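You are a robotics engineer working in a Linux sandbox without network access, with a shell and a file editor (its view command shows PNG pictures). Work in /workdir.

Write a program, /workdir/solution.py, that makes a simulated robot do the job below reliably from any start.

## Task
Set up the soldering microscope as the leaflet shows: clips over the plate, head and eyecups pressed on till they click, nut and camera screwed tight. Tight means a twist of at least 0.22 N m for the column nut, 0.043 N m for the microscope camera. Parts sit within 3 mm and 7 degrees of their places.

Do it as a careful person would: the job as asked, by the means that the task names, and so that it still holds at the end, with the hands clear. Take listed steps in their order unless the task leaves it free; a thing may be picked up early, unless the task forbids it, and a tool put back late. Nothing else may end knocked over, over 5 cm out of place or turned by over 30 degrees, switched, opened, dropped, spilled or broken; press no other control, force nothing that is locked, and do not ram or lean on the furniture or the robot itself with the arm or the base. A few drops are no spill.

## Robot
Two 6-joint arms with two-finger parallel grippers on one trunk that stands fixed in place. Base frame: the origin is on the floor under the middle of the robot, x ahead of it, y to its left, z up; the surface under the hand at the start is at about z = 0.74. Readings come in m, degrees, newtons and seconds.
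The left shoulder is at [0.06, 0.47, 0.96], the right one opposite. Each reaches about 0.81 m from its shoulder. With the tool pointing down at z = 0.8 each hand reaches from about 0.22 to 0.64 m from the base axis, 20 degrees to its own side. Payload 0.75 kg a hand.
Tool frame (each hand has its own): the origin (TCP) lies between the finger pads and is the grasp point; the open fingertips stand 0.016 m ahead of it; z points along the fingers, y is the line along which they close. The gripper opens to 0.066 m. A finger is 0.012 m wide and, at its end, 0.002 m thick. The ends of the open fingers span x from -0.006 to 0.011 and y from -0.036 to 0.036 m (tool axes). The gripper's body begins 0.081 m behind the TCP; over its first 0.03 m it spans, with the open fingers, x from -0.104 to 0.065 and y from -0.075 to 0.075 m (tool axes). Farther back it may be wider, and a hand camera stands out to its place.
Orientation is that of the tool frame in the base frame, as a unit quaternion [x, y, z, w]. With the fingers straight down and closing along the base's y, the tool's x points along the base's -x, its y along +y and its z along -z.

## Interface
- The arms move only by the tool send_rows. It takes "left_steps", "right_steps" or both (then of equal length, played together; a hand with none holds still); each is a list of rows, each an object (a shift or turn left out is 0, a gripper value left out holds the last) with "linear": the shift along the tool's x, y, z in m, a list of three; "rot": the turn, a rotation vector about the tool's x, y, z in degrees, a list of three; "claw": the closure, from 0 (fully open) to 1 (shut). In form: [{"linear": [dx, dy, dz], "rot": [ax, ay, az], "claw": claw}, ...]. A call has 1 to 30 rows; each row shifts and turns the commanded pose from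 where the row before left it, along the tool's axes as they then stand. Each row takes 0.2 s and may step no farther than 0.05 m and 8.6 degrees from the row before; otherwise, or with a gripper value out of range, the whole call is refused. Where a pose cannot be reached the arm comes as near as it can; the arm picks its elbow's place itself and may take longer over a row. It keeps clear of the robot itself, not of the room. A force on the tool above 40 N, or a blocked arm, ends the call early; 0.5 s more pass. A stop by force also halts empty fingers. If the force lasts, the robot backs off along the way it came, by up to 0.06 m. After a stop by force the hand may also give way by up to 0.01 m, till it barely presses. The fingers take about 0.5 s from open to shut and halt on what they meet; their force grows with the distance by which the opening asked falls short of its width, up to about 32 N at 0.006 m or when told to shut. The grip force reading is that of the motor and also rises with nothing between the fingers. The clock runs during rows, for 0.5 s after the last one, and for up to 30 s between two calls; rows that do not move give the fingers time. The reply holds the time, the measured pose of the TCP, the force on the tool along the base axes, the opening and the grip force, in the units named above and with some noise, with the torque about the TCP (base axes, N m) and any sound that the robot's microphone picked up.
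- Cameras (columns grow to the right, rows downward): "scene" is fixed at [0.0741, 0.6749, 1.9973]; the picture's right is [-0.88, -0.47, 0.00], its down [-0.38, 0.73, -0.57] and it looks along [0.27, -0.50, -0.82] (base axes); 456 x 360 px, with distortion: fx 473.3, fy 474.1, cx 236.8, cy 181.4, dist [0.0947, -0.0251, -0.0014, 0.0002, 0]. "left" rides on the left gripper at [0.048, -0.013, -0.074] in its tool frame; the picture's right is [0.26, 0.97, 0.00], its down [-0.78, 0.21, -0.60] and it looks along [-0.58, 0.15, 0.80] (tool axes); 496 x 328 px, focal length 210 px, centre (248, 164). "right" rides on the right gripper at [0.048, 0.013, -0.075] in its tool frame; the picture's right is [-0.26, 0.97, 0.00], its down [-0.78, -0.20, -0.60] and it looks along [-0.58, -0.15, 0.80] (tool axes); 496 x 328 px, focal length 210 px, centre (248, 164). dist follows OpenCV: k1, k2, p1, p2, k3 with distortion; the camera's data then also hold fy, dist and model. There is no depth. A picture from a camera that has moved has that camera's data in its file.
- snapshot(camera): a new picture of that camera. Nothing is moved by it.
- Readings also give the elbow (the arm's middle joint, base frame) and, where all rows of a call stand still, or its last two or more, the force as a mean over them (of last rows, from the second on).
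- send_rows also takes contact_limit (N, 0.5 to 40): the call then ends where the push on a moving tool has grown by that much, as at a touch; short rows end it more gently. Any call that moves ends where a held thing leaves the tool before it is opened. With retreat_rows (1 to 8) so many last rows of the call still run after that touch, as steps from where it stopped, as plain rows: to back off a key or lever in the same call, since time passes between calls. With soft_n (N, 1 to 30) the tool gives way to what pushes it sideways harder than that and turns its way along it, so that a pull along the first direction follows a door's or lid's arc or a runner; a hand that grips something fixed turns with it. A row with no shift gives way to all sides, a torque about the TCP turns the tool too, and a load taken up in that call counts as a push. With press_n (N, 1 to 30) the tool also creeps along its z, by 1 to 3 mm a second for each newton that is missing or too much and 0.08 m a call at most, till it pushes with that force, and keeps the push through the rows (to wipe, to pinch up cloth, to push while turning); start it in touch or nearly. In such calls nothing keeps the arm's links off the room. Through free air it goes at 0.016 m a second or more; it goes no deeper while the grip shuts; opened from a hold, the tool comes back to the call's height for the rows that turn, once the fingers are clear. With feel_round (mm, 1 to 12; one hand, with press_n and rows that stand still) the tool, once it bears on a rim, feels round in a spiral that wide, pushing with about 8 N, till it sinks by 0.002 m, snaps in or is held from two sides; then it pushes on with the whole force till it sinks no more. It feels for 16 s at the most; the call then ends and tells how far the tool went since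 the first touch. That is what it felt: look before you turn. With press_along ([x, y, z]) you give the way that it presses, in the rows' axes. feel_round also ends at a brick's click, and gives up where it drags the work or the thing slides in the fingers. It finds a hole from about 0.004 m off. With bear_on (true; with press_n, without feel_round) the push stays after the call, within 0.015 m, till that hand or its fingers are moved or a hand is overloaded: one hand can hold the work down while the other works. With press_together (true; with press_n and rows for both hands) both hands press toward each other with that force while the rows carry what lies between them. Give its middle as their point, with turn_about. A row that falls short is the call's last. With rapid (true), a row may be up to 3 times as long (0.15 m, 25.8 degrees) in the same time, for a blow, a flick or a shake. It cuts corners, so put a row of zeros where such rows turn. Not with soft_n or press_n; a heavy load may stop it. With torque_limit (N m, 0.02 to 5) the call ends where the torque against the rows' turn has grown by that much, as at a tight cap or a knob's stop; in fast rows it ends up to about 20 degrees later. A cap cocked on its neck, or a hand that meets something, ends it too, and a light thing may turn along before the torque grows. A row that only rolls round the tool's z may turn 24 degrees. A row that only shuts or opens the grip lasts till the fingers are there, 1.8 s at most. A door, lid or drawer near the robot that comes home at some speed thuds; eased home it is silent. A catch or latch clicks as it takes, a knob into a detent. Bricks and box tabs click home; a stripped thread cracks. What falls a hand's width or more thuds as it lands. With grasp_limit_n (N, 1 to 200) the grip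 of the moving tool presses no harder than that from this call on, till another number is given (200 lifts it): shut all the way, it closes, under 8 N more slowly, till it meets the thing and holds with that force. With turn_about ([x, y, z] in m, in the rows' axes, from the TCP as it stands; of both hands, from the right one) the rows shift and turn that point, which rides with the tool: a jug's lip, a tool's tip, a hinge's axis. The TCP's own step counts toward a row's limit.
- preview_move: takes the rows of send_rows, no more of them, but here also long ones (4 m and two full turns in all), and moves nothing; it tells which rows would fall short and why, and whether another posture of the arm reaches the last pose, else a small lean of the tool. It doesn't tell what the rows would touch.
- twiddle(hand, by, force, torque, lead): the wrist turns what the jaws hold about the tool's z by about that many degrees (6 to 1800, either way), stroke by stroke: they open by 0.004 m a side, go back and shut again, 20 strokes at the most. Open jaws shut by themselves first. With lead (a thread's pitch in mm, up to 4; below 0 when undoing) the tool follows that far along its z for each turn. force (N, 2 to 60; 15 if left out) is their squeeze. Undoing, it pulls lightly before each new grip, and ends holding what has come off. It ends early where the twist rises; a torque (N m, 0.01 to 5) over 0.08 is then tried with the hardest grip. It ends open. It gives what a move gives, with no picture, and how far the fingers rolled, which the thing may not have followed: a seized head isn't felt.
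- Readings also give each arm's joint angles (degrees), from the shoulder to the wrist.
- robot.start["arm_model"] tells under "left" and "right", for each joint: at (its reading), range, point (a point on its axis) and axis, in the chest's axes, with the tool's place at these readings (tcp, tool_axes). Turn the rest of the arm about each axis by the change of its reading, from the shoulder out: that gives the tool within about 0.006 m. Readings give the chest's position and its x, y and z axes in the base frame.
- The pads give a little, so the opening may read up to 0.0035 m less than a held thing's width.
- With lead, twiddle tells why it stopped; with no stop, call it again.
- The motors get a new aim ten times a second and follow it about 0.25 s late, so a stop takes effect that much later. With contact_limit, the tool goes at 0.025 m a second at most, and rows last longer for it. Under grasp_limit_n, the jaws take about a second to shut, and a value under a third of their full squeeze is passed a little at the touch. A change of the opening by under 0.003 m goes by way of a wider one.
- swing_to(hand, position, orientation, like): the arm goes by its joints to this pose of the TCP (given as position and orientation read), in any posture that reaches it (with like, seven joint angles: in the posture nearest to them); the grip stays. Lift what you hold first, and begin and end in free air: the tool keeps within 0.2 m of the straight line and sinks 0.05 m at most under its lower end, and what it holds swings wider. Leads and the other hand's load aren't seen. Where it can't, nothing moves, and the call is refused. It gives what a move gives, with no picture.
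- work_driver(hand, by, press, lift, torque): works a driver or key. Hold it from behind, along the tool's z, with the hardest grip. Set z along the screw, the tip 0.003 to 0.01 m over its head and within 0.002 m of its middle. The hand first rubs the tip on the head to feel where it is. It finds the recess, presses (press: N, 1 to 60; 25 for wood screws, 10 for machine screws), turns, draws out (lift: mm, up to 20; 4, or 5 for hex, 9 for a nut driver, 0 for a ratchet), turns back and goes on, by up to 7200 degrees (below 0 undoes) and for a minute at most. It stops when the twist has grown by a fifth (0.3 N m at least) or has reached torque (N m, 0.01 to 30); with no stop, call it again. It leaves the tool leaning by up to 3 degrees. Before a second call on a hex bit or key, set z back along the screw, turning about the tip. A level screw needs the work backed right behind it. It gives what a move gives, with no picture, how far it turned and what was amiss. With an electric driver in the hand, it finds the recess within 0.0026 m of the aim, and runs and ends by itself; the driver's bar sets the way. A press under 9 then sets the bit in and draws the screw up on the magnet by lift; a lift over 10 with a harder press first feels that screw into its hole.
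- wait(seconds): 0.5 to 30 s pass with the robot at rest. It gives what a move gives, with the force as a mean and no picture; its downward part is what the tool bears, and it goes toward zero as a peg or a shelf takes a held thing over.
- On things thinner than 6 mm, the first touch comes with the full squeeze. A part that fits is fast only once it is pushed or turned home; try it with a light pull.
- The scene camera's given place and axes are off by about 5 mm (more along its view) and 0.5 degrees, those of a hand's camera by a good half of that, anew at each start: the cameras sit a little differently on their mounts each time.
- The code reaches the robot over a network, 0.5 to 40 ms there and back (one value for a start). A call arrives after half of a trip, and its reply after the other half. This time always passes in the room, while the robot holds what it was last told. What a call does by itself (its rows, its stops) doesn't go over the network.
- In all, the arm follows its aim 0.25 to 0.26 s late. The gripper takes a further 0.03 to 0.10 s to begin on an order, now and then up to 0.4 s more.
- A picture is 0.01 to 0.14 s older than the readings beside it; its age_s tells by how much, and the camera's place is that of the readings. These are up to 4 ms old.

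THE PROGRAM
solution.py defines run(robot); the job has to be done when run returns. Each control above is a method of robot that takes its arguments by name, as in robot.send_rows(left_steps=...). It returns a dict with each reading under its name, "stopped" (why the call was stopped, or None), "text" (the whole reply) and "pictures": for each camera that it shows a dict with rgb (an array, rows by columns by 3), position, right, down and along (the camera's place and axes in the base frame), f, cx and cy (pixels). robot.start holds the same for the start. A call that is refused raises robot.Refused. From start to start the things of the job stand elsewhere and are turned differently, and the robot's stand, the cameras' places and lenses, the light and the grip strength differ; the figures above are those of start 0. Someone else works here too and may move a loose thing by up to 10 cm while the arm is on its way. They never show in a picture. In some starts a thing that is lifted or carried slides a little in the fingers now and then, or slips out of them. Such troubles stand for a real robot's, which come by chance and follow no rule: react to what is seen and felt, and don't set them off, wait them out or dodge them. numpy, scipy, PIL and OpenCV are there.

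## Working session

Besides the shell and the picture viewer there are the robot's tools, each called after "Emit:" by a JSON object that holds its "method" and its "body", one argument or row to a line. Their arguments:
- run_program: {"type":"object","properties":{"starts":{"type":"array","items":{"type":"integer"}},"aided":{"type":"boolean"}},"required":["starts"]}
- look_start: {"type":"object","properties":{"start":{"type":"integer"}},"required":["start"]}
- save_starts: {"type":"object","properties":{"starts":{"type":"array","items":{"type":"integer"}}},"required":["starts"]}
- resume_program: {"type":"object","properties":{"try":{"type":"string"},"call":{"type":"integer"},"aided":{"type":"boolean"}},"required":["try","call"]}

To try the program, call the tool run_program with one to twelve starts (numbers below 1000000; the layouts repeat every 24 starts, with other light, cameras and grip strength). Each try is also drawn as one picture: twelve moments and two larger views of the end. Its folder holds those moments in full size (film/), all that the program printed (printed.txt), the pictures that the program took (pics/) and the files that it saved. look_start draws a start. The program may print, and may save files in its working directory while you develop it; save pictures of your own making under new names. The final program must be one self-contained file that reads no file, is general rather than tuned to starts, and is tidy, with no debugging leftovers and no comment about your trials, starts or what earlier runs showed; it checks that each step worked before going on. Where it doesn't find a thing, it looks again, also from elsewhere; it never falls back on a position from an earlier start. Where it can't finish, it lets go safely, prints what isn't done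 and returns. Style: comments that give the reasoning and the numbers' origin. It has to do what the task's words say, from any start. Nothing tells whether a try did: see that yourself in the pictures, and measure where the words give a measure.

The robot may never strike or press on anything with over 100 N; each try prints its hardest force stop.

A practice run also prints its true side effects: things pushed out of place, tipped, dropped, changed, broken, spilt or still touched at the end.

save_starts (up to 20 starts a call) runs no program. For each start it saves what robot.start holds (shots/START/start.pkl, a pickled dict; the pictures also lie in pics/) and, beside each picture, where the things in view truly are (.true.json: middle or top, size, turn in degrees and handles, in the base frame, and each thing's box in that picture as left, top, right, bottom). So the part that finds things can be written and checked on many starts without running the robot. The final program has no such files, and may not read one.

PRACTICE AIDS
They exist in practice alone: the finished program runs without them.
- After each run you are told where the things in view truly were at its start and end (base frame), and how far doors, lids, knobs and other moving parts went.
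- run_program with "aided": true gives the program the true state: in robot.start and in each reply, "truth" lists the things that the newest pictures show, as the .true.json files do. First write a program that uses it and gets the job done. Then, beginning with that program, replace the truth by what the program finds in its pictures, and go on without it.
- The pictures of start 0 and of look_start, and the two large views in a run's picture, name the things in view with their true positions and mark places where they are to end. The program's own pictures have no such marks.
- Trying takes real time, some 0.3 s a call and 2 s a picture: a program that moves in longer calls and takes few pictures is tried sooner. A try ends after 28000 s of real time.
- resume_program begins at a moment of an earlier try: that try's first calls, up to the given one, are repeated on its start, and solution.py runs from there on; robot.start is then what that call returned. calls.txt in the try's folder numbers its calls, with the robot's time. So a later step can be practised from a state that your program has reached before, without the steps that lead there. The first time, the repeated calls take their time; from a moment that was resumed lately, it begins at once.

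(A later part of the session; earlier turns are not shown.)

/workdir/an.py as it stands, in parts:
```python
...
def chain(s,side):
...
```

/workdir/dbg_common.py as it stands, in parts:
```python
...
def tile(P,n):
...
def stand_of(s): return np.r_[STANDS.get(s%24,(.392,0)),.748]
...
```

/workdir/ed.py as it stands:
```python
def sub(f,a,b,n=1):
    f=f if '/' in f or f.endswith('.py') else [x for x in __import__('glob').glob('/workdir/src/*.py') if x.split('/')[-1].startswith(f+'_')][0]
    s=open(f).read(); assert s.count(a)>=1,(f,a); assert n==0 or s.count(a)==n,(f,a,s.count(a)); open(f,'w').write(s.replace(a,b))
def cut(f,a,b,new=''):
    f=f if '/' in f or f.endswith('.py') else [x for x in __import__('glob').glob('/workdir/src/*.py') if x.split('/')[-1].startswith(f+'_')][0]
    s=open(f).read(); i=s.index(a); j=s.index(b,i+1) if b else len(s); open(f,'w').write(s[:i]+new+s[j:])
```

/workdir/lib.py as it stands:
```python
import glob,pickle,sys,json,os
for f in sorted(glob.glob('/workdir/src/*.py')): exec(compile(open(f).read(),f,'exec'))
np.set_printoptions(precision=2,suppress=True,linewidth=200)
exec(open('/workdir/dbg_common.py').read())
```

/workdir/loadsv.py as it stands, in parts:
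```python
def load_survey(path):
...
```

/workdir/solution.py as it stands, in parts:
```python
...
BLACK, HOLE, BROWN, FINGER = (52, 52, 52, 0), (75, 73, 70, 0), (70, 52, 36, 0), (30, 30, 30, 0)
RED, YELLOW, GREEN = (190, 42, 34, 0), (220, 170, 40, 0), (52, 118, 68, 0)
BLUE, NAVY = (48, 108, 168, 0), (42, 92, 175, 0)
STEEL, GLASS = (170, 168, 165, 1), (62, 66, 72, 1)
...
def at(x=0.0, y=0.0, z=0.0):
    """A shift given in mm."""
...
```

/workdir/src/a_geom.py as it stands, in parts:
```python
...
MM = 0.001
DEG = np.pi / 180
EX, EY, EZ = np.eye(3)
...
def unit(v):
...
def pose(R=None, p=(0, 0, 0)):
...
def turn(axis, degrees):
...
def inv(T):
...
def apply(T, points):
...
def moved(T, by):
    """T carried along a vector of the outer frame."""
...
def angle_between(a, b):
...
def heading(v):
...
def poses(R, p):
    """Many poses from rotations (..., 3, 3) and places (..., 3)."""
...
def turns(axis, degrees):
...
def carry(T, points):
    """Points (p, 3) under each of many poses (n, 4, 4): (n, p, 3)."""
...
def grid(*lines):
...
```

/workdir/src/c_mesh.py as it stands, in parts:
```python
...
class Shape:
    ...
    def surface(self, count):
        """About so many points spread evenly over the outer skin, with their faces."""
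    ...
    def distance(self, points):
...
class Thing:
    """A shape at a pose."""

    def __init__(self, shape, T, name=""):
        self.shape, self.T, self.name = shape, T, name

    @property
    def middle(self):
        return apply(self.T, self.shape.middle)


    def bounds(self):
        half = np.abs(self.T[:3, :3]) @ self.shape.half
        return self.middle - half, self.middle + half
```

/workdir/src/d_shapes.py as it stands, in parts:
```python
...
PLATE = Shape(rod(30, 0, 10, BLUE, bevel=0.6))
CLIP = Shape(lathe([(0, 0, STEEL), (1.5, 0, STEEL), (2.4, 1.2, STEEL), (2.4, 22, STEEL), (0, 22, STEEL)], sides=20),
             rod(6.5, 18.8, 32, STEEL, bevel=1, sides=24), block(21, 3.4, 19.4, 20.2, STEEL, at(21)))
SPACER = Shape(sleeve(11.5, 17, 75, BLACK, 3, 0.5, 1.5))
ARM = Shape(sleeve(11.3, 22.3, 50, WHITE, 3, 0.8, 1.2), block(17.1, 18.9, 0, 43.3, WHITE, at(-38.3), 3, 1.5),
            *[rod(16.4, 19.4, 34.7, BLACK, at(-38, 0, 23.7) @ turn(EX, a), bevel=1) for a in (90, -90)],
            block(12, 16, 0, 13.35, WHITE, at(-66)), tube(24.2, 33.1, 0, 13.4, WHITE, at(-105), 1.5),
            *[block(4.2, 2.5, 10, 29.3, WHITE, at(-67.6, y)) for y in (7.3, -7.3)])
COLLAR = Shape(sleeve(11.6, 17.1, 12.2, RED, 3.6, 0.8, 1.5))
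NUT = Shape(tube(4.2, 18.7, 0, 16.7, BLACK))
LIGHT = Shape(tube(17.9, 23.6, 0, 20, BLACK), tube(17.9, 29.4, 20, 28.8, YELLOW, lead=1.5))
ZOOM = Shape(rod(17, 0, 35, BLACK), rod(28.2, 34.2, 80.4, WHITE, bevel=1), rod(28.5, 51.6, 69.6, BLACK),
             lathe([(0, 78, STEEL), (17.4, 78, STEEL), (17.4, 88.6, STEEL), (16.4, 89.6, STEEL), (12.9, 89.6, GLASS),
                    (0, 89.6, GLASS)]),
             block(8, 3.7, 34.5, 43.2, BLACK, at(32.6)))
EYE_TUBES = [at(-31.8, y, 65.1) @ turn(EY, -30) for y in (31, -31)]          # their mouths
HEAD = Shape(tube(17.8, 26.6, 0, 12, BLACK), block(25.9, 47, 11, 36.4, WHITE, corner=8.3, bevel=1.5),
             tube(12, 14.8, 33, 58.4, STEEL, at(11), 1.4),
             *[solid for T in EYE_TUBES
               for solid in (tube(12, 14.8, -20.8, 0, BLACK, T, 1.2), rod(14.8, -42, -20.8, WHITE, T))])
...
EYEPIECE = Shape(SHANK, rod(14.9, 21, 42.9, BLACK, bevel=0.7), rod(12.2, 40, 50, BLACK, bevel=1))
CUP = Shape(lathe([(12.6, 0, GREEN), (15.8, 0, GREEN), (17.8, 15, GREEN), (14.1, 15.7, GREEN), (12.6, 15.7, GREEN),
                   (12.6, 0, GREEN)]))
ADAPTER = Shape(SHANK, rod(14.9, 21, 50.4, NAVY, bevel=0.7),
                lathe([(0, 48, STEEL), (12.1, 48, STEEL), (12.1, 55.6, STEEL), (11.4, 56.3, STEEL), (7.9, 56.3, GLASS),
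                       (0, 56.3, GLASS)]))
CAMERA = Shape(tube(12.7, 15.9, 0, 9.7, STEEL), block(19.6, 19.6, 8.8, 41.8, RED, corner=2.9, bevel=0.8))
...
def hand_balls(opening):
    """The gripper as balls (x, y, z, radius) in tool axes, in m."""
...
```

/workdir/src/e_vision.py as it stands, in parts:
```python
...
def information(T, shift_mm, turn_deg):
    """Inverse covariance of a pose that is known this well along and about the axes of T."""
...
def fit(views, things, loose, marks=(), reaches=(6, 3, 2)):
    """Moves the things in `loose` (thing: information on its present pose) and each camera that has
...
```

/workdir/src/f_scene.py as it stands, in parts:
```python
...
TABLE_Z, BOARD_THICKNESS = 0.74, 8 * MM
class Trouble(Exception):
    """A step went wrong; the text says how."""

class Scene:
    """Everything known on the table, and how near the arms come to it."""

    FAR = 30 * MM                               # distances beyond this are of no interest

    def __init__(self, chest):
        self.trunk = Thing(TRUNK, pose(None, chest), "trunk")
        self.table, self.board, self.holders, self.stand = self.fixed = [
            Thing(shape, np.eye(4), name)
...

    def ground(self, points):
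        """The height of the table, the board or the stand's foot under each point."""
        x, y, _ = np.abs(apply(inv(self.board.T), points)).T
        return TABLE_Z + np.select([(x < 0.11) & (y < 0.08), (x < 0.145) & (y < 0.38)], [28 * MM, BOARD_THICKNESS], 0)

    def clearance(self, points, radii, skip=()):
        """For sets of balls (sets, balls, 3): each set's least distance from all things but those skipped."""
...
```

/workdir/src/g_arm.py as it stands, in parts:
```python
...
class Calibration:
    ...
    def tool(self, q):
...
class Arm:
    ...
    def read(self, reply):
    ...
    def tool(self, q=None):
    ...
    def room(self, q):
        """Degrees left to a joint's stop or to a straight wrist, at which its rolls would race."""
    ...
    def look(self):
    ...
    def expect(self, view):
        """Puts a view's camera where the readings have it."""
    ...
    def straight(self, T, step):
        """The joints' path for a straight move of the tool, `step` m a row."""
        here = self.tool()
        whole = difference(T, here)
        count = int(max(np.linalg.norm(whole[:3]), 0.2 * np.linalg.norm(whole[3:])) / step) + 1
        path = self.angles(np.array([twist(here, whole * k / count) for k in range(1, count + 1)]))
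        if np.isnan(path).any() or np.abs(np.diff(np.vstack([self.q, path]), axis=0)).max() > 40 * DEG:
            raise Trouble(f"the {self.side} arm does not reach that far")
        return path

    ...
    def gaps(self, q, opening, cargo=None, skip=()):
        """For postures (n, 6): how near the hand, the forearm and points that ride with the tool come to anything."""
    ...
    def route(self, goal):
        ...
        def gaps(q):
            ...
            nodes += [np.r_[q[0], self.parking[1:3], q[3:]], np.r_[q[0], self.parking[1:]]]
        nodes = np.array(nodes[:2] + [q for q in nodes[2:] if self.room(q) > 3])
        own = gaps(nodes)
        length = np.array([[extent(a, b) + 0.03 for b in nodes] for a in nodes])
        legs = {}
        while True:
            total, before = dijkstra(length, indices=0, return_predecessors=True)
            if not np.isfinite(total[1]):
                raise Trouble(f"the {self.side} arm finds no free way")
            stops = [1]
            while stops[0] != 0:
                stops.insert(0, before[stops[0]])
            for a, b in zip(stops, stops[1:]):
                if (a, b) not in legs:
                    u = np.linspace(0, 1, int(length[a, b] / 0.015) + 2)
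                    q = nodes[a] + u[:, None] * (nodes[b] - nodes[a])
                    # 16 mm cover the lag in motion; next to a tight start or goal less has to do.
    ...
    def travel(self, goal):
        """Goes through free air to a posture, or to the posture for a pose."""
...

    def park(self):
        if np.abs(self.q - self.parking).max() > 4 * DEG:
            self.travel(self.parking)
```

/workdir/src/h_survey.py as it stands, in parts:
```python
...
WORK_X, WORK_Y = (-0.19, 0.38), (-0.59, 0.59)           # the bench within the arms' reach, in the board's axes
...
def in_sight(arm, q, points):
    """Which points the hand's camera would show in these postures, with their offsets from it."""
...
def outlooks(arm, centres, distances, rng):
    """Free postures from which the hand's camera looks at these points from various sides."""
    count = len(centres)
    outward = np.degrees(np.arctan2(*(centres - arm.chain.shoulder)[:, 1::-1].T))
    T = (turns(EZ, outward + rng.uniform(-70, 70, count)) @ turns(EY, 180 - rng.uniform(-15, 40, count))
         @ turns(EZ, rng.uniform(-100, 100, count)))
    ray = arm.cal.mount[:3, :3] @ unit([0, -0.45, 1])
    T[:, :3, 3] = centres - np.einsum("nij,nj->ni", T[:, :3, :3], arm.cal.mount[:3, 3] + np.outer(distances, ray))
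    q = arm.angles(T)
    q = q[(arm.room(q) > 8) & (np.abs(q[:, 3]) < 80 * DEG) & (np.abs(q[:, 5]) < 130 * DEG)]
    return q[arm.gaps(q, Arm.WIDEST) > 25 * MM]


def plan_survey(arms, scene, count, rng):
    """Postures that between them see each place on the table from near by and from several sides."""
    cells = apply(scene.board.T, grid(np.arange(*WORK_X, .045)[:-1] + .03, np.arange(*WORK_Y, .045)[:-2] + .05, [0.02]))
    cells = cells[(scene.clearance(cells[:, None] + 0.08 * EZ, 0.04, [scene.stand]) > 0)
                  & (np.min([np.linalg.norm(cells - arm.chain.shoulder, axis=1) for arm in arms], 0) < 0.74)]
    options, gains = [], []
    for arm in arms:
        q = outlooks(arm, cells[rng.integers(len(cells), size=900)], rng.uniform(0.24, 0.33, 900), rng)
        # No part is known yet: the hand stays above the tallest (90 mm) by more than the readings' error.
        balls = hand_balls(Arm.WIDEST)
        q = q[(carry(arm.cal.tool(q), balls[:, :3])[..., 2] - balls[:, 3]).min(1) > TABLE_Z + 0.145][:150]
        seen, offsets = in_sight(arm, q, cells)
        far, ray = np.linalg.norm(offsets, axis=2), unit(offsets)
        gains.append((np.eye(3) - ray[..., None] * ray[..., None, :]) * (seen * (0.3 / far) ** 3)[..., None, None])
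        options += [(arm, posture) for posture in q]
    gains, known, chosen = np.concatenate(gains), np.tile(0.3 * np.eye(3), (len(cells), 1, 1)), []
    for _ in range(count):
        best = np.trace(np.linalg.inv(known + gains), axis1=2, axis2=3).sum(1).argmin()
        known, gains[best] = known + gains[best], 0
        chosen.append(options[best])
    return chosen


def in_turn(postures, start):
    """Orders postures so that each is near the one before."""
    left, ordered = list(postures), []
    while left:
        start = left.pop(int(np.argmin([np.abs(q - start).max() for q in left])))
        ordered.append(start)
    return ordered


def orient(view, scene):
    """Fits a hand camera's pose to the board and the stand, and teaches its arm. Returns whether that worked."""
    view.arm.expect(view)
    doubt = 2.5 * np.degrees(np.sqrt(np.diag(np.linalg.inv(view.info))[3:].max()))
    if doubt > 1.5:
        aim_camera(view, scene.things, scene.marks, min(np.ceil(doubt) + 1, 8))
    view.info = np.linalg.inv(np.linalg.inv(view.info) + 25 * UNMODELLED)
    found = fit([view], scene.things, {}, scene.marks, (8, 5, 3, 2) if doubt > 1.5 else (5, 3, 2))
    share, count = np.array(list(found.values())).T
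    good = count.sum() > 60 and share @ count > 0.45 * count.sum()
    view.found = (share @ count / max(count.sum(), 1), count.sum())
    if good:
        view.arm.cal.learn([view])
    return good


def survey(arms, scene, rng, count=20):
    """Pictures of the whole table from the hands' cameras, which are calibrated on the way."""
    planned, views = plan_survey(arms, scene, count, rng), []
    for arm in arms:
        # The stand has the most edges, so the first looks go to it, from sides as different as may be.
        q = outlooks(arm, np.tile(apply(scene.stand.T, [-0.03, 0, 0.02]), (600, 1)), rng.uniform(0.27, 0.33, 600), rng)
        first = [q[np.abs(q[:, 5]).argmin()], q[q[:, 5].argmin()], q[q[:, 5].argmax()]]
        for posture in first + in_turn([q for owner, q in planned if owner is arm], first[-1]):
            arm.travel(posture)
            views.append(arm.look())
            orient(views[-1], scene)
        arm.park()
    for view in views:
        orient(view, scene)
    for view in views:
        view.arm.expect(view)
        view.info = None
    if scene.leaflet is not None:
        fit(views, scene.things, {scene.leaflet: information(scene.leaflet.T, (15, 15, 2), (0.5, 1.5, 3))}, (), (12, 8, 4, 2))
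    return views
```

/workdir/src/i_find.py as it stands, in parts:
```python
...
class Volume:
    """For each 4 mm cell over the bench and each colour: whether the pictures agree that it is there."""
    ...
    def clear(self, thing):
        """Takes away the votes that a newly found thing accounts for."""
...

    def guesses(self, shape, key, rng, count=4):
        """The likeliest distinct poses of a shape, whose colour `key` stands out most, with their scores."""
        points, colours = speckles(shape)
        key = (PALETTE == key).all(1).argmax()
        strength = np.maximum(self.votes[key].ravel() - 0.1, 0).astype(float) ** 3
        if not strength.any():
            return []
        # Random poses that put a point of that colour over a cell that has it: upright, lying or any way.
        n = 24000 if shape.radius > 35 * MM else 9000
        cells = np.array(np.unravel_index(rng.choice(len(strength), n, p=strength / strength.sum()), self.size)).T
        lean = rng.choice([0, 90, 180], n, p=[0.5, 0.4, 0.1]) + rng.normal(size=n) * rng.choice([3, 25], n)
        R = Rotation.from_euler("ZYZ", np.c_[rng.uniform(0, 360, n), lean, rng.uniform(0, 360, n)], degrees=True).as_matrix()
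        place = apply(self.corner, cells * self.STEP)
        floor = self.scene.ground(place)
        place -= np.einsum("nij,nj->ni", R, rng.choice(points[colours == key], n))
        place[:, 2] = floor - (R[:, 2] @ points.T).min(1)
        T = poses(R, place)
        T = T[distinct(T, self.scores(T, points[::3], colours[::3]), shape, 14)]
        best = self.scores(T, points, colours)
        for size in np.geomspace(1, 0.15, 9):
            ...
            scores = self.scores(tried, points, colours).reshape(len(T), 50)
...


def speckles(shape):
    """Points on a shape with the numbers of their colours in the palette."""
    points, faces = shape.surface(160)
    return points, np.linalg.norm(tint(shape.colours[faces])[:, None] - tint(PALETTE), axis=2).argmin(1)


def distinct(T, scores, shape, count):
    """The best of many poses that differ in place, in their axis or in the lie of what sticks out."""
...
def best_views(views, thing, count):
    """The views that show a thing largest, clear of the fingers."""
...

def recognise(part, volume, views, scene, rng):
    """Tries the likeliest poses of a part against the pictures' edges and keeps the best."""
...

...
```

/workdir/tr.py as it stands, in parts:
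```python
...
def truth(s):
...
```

View /workdir/v/a.png

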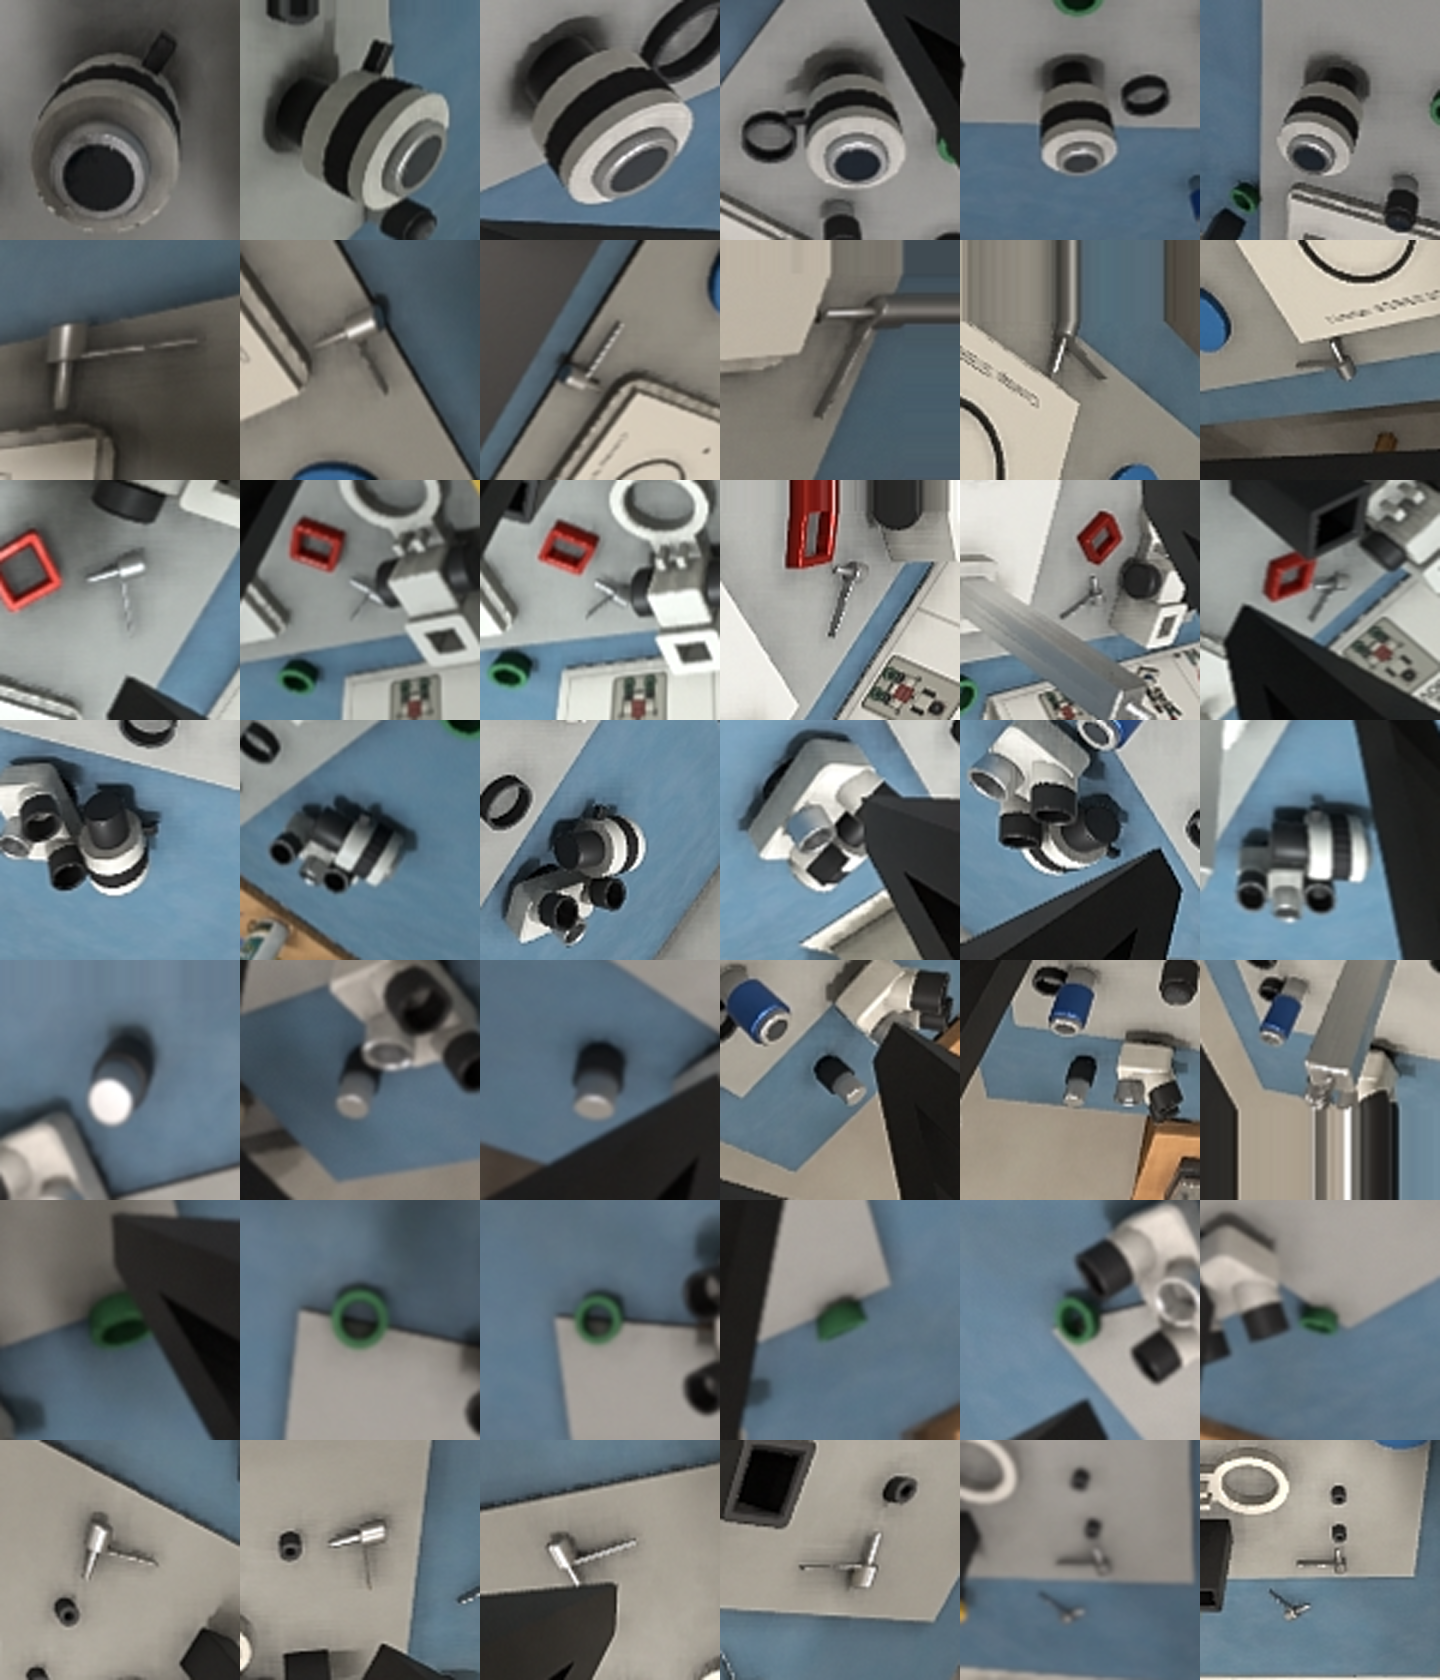

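```bash
cd /workdir; cat > src/da_kit.py <<'E'


# ---------------------------------------------------------------- the leaflet's steps

def about(height, axis, degrees):
    return at(z=height) @ turn(axis, degrees) @ at(z=-height)


ANY_SIDE, SQUARE = range(0, 360, 15), (0, 90, 180, 270)


class Part(Thing):
    """A loose part and how it is mounted. Lengths are given in mm.

    key:     the colour by which it is looked for
    seat:    the thing that takes it, and its pose there
    entry:   how far above that pose it first meets its seat
    grips:   heights on its axis to pinch it at, each with the fingertips' reach past that
             point, the width there and the directions from which the fingers can come
    spins:   turns about its axis that change nothing; `flip`: a turn over that changes nothing
    twins:   poses that a picture may confuse with the true one
    finish:  "click", or the twist in N m that makes it tight
    """

    def __init__(self, name, shape, key, seat, entry, grips, spins=(0,), flip=None, twins=(), finish=None):
        super().__init__(shape, np.eye(4), name)
        self.key, (self.parent, self.on_parent), self.entry, self.grips = key, seat, entry * MM, grips
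        self.spins, self.flip, self.twins, self.finish = turns(EZ, spins), flip, np.array(twins), finish
        self.round = len(spins) > 4
        self.mounted = False

    @property
    def seat(self):
        return self.parent.T @ self.on_parent


def kit(stand):
    """The parts in the leaflet's order."""
    def column(height):
        return stand, at(65, 0, height)

    def clip(y):
        leaf = turn(EZ, heading((-25, -y)))     # from its hole toward the plate's middle
        return Part("stage clip", CLIP, STEEL, (stand, at(-15, y, 10.4) @ leaf), 9.4,
                    [(27, 3.5, 13, ANY_SIDE)], twins=[about(19.8, EX, 180)])

    def eyepiece(mouth):
        return Part("eyepiece", EYEPIECE, BLACK, (head, mouth @ at(z=-21)), 21,
                    [(33, 7, 29.8, [0]), (35, 4, 29.8, [0])], ANY_SIDE, twins=[about(32, EX, 180)])

    def cup(under):
        return Part("eyecup", CUP, GREEN, (under, at(z=42.9)), 7.1,
                    [(8, 4, 35, [0]), (9.5, 3, 35, [0])], ANY_SIDE, twins=[about(7.8, EX, 180)], finish="click")

    plate = Part("stage plate", PLATE, BLUE, (stand, at(-40, 0, 19.8)), 2.4,
                 [(6, 2, 60, [0]), (7, 1.5, 60, [0])], ANY_SIDE, about(5, EX, 180))
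    spacer = Part("long spacer", SPACER, BLACK, column(33.3), 136.7,
                  [(62, 8, 34, [0]), (50, 8, 34, [0]), (37, 8, 34, [0])], SQUARE, about(37.5, EX, 180))
    arm = Part("focus arm", ARM, BLACK, column(108.3), 61.7, [(36, 8, 44.6, [0, 180]), (25, 8, 44.6, [0, 180])])
    collar = Part("red collar", COLLAR, RED, column(158.3), 11.7,
                  [(6.5, 3, 34.2, [0]), (8, 2, 34.2, [0])], SQUARE, about(6.1, EX, 180))
    nut = Part("column nut", NUT, BLACK, column(170.5), 14,
               [(9, 4, 37.4, [0]), (10.5, 3, 37.4, [0])], ANY_SIDE, about(8.35, EX, 180), finish=0.22)
    light = Part("ring light", LIGHT, YELLOW, (arm, at(-105, 0, -6.6)), 20,
                 [(24.5, 2, 58.8, [0]), (25.5, 1.5, 58.8, [0])], ANY_SIDE)
    zoom = Part("zoom body", ZOOM, BLACK, (arm, at(-105, 0, -12)), 34.2,
                [(66, 8, 57, ANY_SIDE), (57, 6, 57, ANY_SIDE)], twins=turns(EZ, range(6, 360, 6)))
    head = Part("microscope head", HEAD, BLACK, (zoom, at(z=80.4)), 9.2, [(25, 6, 51.8, [90, 270])], finish="click")
    eyepieces = [eyepiece(mouth) for mouth in EYE_TUBES]
    adapter = Part("camera adapter", ADAPTER, NAVY, (head, at(11, 0, 37.4)), 21,
                   [(38, 8, 29.8, [0]), (41, 4, 29.8, [0])], ANY_SIDE, twins=[about(35.7, EX, 180)])
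    camera = Part("microscope camera", CAMERA, RED, (adapter, at(z=50.4)), 5.9, [(27, 8, 39.2, [0])], SQUARE,
                  twins=[about(25.3, *way) for way in ((EX, 90), (EX, -90), (EY, 90), (EY, -90), (EX, 180))], finish=0.043)
    return [plate, clip(50), clip(-50), spacer, arm, collar, nut, light, zoom, head,
            *eyepieces, *map(cup, eyepieces), adapter, camera]
E
python - <<'E'
from ed import *
cut('h','def plan_survey(','def in_turn(','''def plan_survey(arms, scene, spots, views, count, distances, rng):
    """Postures that, added to some views, see each of the spots from near by and from several sides."""
    def sightings(arm, q):
        seen, offsets = in_sight(arm, q, spots)
        far, ray = np.linalg.norm(offsets, axis=2), unit(offsets)
        return (np.eye(3) - ray[..., None] * ray[..., None, :]) * (seen * (0.3 / np.maximum(far, 0.2)) ** 3)[..., None, None]

    options, gains, balls = [], [], hand_balls(Arm.WIDEST)
    for arm in arms:
        q = outlooks(arm, spots[rng.integers(len(spots), size=2500)], rng.uniform(*distances, 2500), rng)
        # Parts may stand anywhere: the hand stays 25 mm above the tallest.
        q = q[(carry(arm.cal.tool(q), balls[:, :3])[..., 2] - balls[:, 3]).min(1) > TABLE_Z + 0.123][:300]
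        q = q[arm.gaps(q, Arm.WIDEST) > 25 * MM]
        gains.append(sightings(arm, q))
        options += [(arm, posture) for posture in q]
    gains, chosen = np.concatenate(gains), []
    known = sum((sightings(view.arm, view.q[None])[0] for view in views), np.tile(0.3 * np.eye(3), (len(spots), 1, 1)))
    for _ in range(min(count, len(options))):
        best = np.trace(np.linalg.inv(known + gains), axis1=2, axis2=3).sum(1).argmin()
        known, gains[best] = known + gains[best], 0
        chosen.append(options[best])
    return chosen


''')
sub('h','''    q = q[(arm.room(q) > 8) & (np.abs(q[:, 3]) < 80 * DEG) & (np.abs(q[:, 5]) < 130 * DEG)]
    return q[arm.gaps(q, Arm.WIDEST) > 25 * MM]
''','''    return q[(arm.room(q) > 8) & (np.abs(q[:, 3]) < 80 * DEG) & (np.abs(q[:, 5]) < 130 * DEG)]
''')
sub('h','rng.uniform(-15, 40, count)','rng.uniform(-15, 55, count)')
cut('h','def survey(','','''def tour(scene, planned):
    """Takes a picture from each planned posture."""
    views = []
    for arm in sorted(scene.arms, key=lambda arm: arm.parked):
        for posture in in_turn([q for owner, q in planned if owner is arm], arm.q):
            try:
                scene.use(arm).travel(posture)
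            except NoWay:
                continue
            views.append(arm.look())
            orient(views[-1], scene)
    for view in views:
        view.arm.expect(view)
        view.info = None
    return views


def bench_spots(scene):
    spots = apply(scene.board.T, grid(np.arange(*WORK_X, .045)[:-1] + .03, np.arange(*WORK_Y, .045)[:-2] + .05, [0.02]))
    near = np.min([np.linalg.norm(spots - arm.chain.shoulder, axis=1) for arm in scene.arms], 0) < 0.74
    return spots[near & (scene.clearance(spots[:, None] + 0.08 * EZ, 0.04, [scene.stand] + scene.parts) > 0)]


def first_survey(scene, rng):
    """Pictures of the whole bench from the hands' cameras, which are calibrated on the way."""
    planned = []
    for arm in scene.arms:
        # The stand has the most edges, so the first looks go to it, from sides as different as may be.
        q = outlooks(arm, np.tile(apply(scene.stand.T, [-0.03, 0, 0.02]), (600, 1)), rng.uniform(0.27, 0.33, 600), rng)
        q = q[(arm.gaps(q, Arm.WIDEST) > 29 * MM) & (arm.cal.tool(q)[:, 2, 3] > TABLE_Z + 0.18)]
        planned += [(arm, q[k]) for k in (np.abs(q[:, 5]).argmin(), q[:, 5].argmin(), q[:, 5].argmax())]
    views = tour(scene, planned)
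    views += tour(scene, plan_survey(scene.arms, scene, bench_spots(scene), views, 16, (0.24, 0.36), rng))
    for view in views:
        orient(view, scene)
    for view in views:
        view.arm.expect(view)
        view.info = None
    if scene.leaflet is not None:
        fit(views, scene.things, {scene.leaflet: information(scene.leaflet.T, (15, 15, 2), (0.5, 1.5, 3))}, (), (12, 8, 4, 2))
    return views
''')
sub('h',"    view.found = (share @ count / max(count.sum(), 1), count.sum())\n","")
sub('f','class Scene:','''class NoWay(Trouble):
    """An arm cannot get somewhere; nothing has moved."""


class Scene:''')
sub('f','''    def ground(''','''    def use(self, arm):
        """One arm works at a time; the other waits beyond its reach."""
        for other in self.arms:
            if other is not arm:
                other.park()
        return arm

    def ground(''')
sub('g','''    def park(self):
        if np.abs(self.q - self.parking).max() > 4 * DEG:
''','''    @property
    def parked(self):
        return np.abs(self.q - self.parking).max() < 4 * DEG

    def park(self):
        if not self.parked:
''')
sub('g','raise Trouble(f"the {self.side} arm does not reach','raise NoWay(f"the {self.side} arm does not reach',2)
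sub('g','raise Trouble(f"the {self.side} arm finds no','raise NoWay(f"the {self.side} arm finds no')
cut('i','    def guesses(','def speckles','''    def peaks(self, colours, count):
        """The places where the votes for some colours are thickest, 30 mm apart at least."""
        strength = np.maximum(self.votes[colours].max(0) - 0.1, 0) ** 2
        plan, found = cv2.GaussianBlur(strength.sum(2), (0, 0), 1.5), []
        least = max(0.04 * plan.max(), 0.004)
        while len(found) < count and plan.max() > least:
            i, j = np.unravel_index(plan.argmax(), plan.shape)
            found.append(np.array([i, j, strength[max(i - 2, 0):i + 3, max(j - 2, 0):j + 3].sum((0, 1)).argmax()]))
            cv2.circle(plan, (int(j), int(i)), int(30 * MM / self.STEP), 0, -1)
        return apply(self.corner, np.reshape(found, (-1, 3)) * self.STEP)

    def guesses(self, shape, key, rng):
        """The likeliest distinct poses of a shape, whose colour `key` stands out most, best first."""
        points, colours = speckles(shape, 160)
        key = (PALETTE == key).all(1).argmax()
        n, seeds = 9000 if np.abs(shape.middle[:2]).max() > MM else 3000, []
        for peak in self.peaks([key], 12):
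            # Random poses that put a point of that colour there: upright, lying, upside down or leaning.
            lean = rng.choice([0, 90, 180], n, p=[0.5, 0.4, 0.1]) + rng.normal(size=n) * rng.choice([2, 22], n, p=[0.65, 0.35])
            R = Rotation.from_euler("ZYZ", np.c_[rng.uniform(0, 360, n), lean, rng.uniform(0, 360, n)], degrees=True).as_matrix()
            place = peak + rng.normal(size=(n, 3)) * 3 * MM - np.einsum("nij,nj->ni", R, rng.choice(points[colours == key], n))
            place[:, 2] = self.scene.ground(place + R @ shape.middle) - (R[:, 2] @ points.T).min(1)
            T = poses(R, place)
            seeds += list(T[distinct(T, self.scores(T, points[::3], colours[::3]), shape, 3)])
        if not seeds:
            return []
        T = np.array(seeds)
        best = self.scores(T, points, colours)
        for size in np.geomspace(1, 0.15, 8):
            step = rng.normal(size=(len(T) * 30, 6)) * size * np.repeat([3 * MM, 9 * DEG], 3)
            nudge = poses(Rotation.from_rotvec(step[:, 3:]).as_matrix(), step[:, :3])
            tried = T.repeat(30, 0) @ pose(None, shape.middle) @ nudge @ pose(None, -shape.middle)
            scores = self.scores(tried, points, colours).reshape(len(T), 30)
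            better = scores.max(1) > best
            T[better] = tried[scores.argmax(1) + 30 * np.arange(len(T))][better]
            best = np.maximum(best, scores.max(1))
        return [T[k] for k in distinct(T, best, shape, 10) if best[k] > 0.5 * best.max()]


''')
sub('i','def speckles(shape):','def speckles(shape, count):')
sub('i','shape.surface(160)','shape.surface(count)')
cut('i','def recognise(','','''def recognise(part, guesses, volume, views, scene):
    """Puts a part at the best of some guessed poses and their twins, and returns how convincing that is:
    the share of its edges that the pictures show, half its colours' votes, less for not resting on anything."""
    others, points = [t for t in scene.things if t is not part], speckles(part.shape, 700)

    def judged(T):
        part.T = T
        share, count = fit(best_views(views, part, 5), others + [part], {part: information(T, 6, 15)}, (), (6, 3, 2))[part]
        skin = apply(part.T, part.shape.vertices)
        afloat = abs((skin[:, 2] - scene.ground(skin)).min())
        colour = volume.scores(part.T[None], *points)[0]
        return share * count / (count + 25) + 0.5 * colour - np.clip(20 * afloat - 0.05, 0, 0.15), part.T

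    results = [(0.0, part.T)]
    for T in guesses:
        results.append(judged(T))
        if results[-1][0] > 0.9:
            break
    score, T = max(results, key=lambda result: result[0])
    if score > 0.35 and len(part.twins):
        twins = T @ part.twins
        results += [judged(twins[k]) for k in np.argsort(-volume.scores(twins, *points))[:5]]
    score, part.T = max(results, key=lambda result: result[0])
    if part.flip is not None and part.T[2, 2] < 0:
        part.T = part.T @ part.flip
    return score


def identify(wanted, views, scene, rng, bar):
    """Looks for parts in some views; those that convince are put into the scene. Plain colours go first, then
    big parts before small ones, which would fit inside them. Returns the votes that are left over."""
    earlier = [part for part in wanted if part in scene.parts]
    scene.parts = [part for part in scene.parts if part not in wanted]
    volume = Volume(scene, views)
    wanted = sorted(wanted, key=lambda part: (part not in earlier, part.key in (BLACK, STEEL), -part.shape.areas.sum()))
    for part in wanted + wanted:                # a second turn has fewer rivals
        if part in scene.parts:
            continue
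        score = recognise(part, [part.T], volume, views, scene) if part in earlier else 0
        if score < bar:
            score = recognise(part, volume.guesses(part.shape, part.key, rng), volume, views, scene)
        part.score = score
        if score > bar and all(other.shape.distance(apply(inv(other.T), part.middle[None]))[0] > 0 for other in scene.parts):
            scene.parts.append(part)
            volume.clear(part)
    return volume


def find_parts(wanted, views, scene, rng, rounds):
    """Finds parts in the views at hand, then checks them, and seeks the rest, in closer ones."""
    for turn_number in range(rounds):
        volume = identify(wanted, views, scene, rng, max(0.7 - 0.04 * turn_number, 0.55))
        missing = [part for part in wanted if part not in scene.parts]
        if turn_number > 0:
            wanted = missing
        if not wanted or turn_number == rounds - 1:
            break
        spots = [part.middle for part in wanted if part not in missing]
        if missing:
            if len(spots):
                volume = Volume(scene, views)
            spots += list(volume.peaks(np.arange(len(PALETTE)), 2 + 2 * len(missing)))
        if spots:
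            count = int(np.clip(len(spots) * 0.8, 2, 14))
            views = views + tour(scene, plan_survey(scene.arms, scene, np.array(spots), views, count, (0.17, 0.27), rng))
    return not missing
''')
E
cat > t15.py <<'E'
exec(open('lib.py').read()); exec(open('loadsv.py').read())
from tr import truth
def check(sc,parts,TR,s):
    for p in parts:
        c=apply(inv(sc.board.T),p.middle)+stand_of(s)+[0,.001,0]; T=[x for x in TR if x['name']==p.name]
        e=min(T,key=lambda x:np.linalg.norm(x['centre']-c)) if T else None
        err=np.linalg.norm(e['centre']-c)/MM if e else -1; tilt=angle_between(p.T[:3,2],EZ)
        if p not in sc.parts or err>3 or (e and min(abs(tilt-e['tilt']),abs(180-tilt-e['tilt']) if p.flip is not None else 99)>6): print('  ',p.name,p in sc.parts,round(p.score,2),'err',round(err,1),'tilt',round(tilt),e and e['tilt'])
if __name__=='__main__':
  for s in map(int,sys.argv[1:]):
    sc,arms,views,sv,D=load_survey(f'sv/{s}.pkl'); rng=np.random.default_rng(0); t=time.time()
    fit(views, sc.things, {sc.leaflet: information(sc.leaflet.T, (15, 15, 2), (0.5, 1.5, 3))}, (), (12, 8, 4, 2))
    parts=kit(sc.stand); identify(parts,views,sc,rng,.7); print('start',s,round(time.time()-t),np.array([p.score for p in parts])); check(sc,parts,truth(s%24),s)
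    pickle.dump([(p.name,p.T) for p in parts],open(f'sv/{s}_parts.pkl','wb'))
E
export OMP_NUM_THREADS=1 OPENBLAS_NUM_THREADS=1; (python t15.py 4 9 15 0 > v/o1.txt &  python t15.py 17 20 21 > v/o2.txt; wait); cat v/o1.txt v/o2.txt
```

```text
start 4 29 [1.14 1.11 1.03 1.09 1.   1.01 0.9  0.97 0.91 0.97 1.05 1.02 0.95 0.87 0.92 1.04]
   column nut True 0.9 err 1.5 tilt 7 0
start 9 30 [1.   0.96 0.42 1.02 0.94 1.   0.83 0.95 0.91 0.96 0.92 0.9  0.84 0.83 0.77 0.95]
   stage clip False 0.42 err 556.9 tilt 87 90
start 15 28 [1.14 0.98 0.53 1.12 0.95 0.94 0.87 0.97 0.96 0.98 1.05 0.97 0.94 0.84 0.94 0.99]
   stage clip False 0.53 err 367.5 tilt 73 90
start 0 21 [1.08 1.06 1.02 0.94 0.93 0.92 0.83 0.95 0.94 0.88 0.97 0.96 0.76 0.75 0.89 0.97]
   stage clip True 1.02 err 2.0 tilt 98 90
   column nut True 0.83 err 1.9 tilt 9 0
start 17 31 [0.99 0.89 0.85 1.09 1.01 0.91 0.8  0.94 0.77 0.8  0.92 0.93 0.78 0.81 0.85 0.91]
   stage clip True 0.89 err 1.9 tilt 104 90
   eyecup True 0.81 err 418.8 tilt 27 0
start 20 31 [1.05 0.7  0.95 1.09 0.88 1.   0.74 0.87 1.02 1.   0.93 0.88 0.94 0.91 0.92 0.99]
   stage clip True 0.7 err 97.3 tilt 74 90
start 21 29 [1.05 1.   0.61 1.09 1.   0.98 0.85 0.98 0.98 0.9  1.   0.77 0.8  0.54 0.85 0.73]
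   stage clip False 0.61 err 132.1 tilt 77 90
   zoom body True 0.98 err 13.0 tilt 1 0
   eyecup False 0.54 err 5.3 tilt 25 29
```

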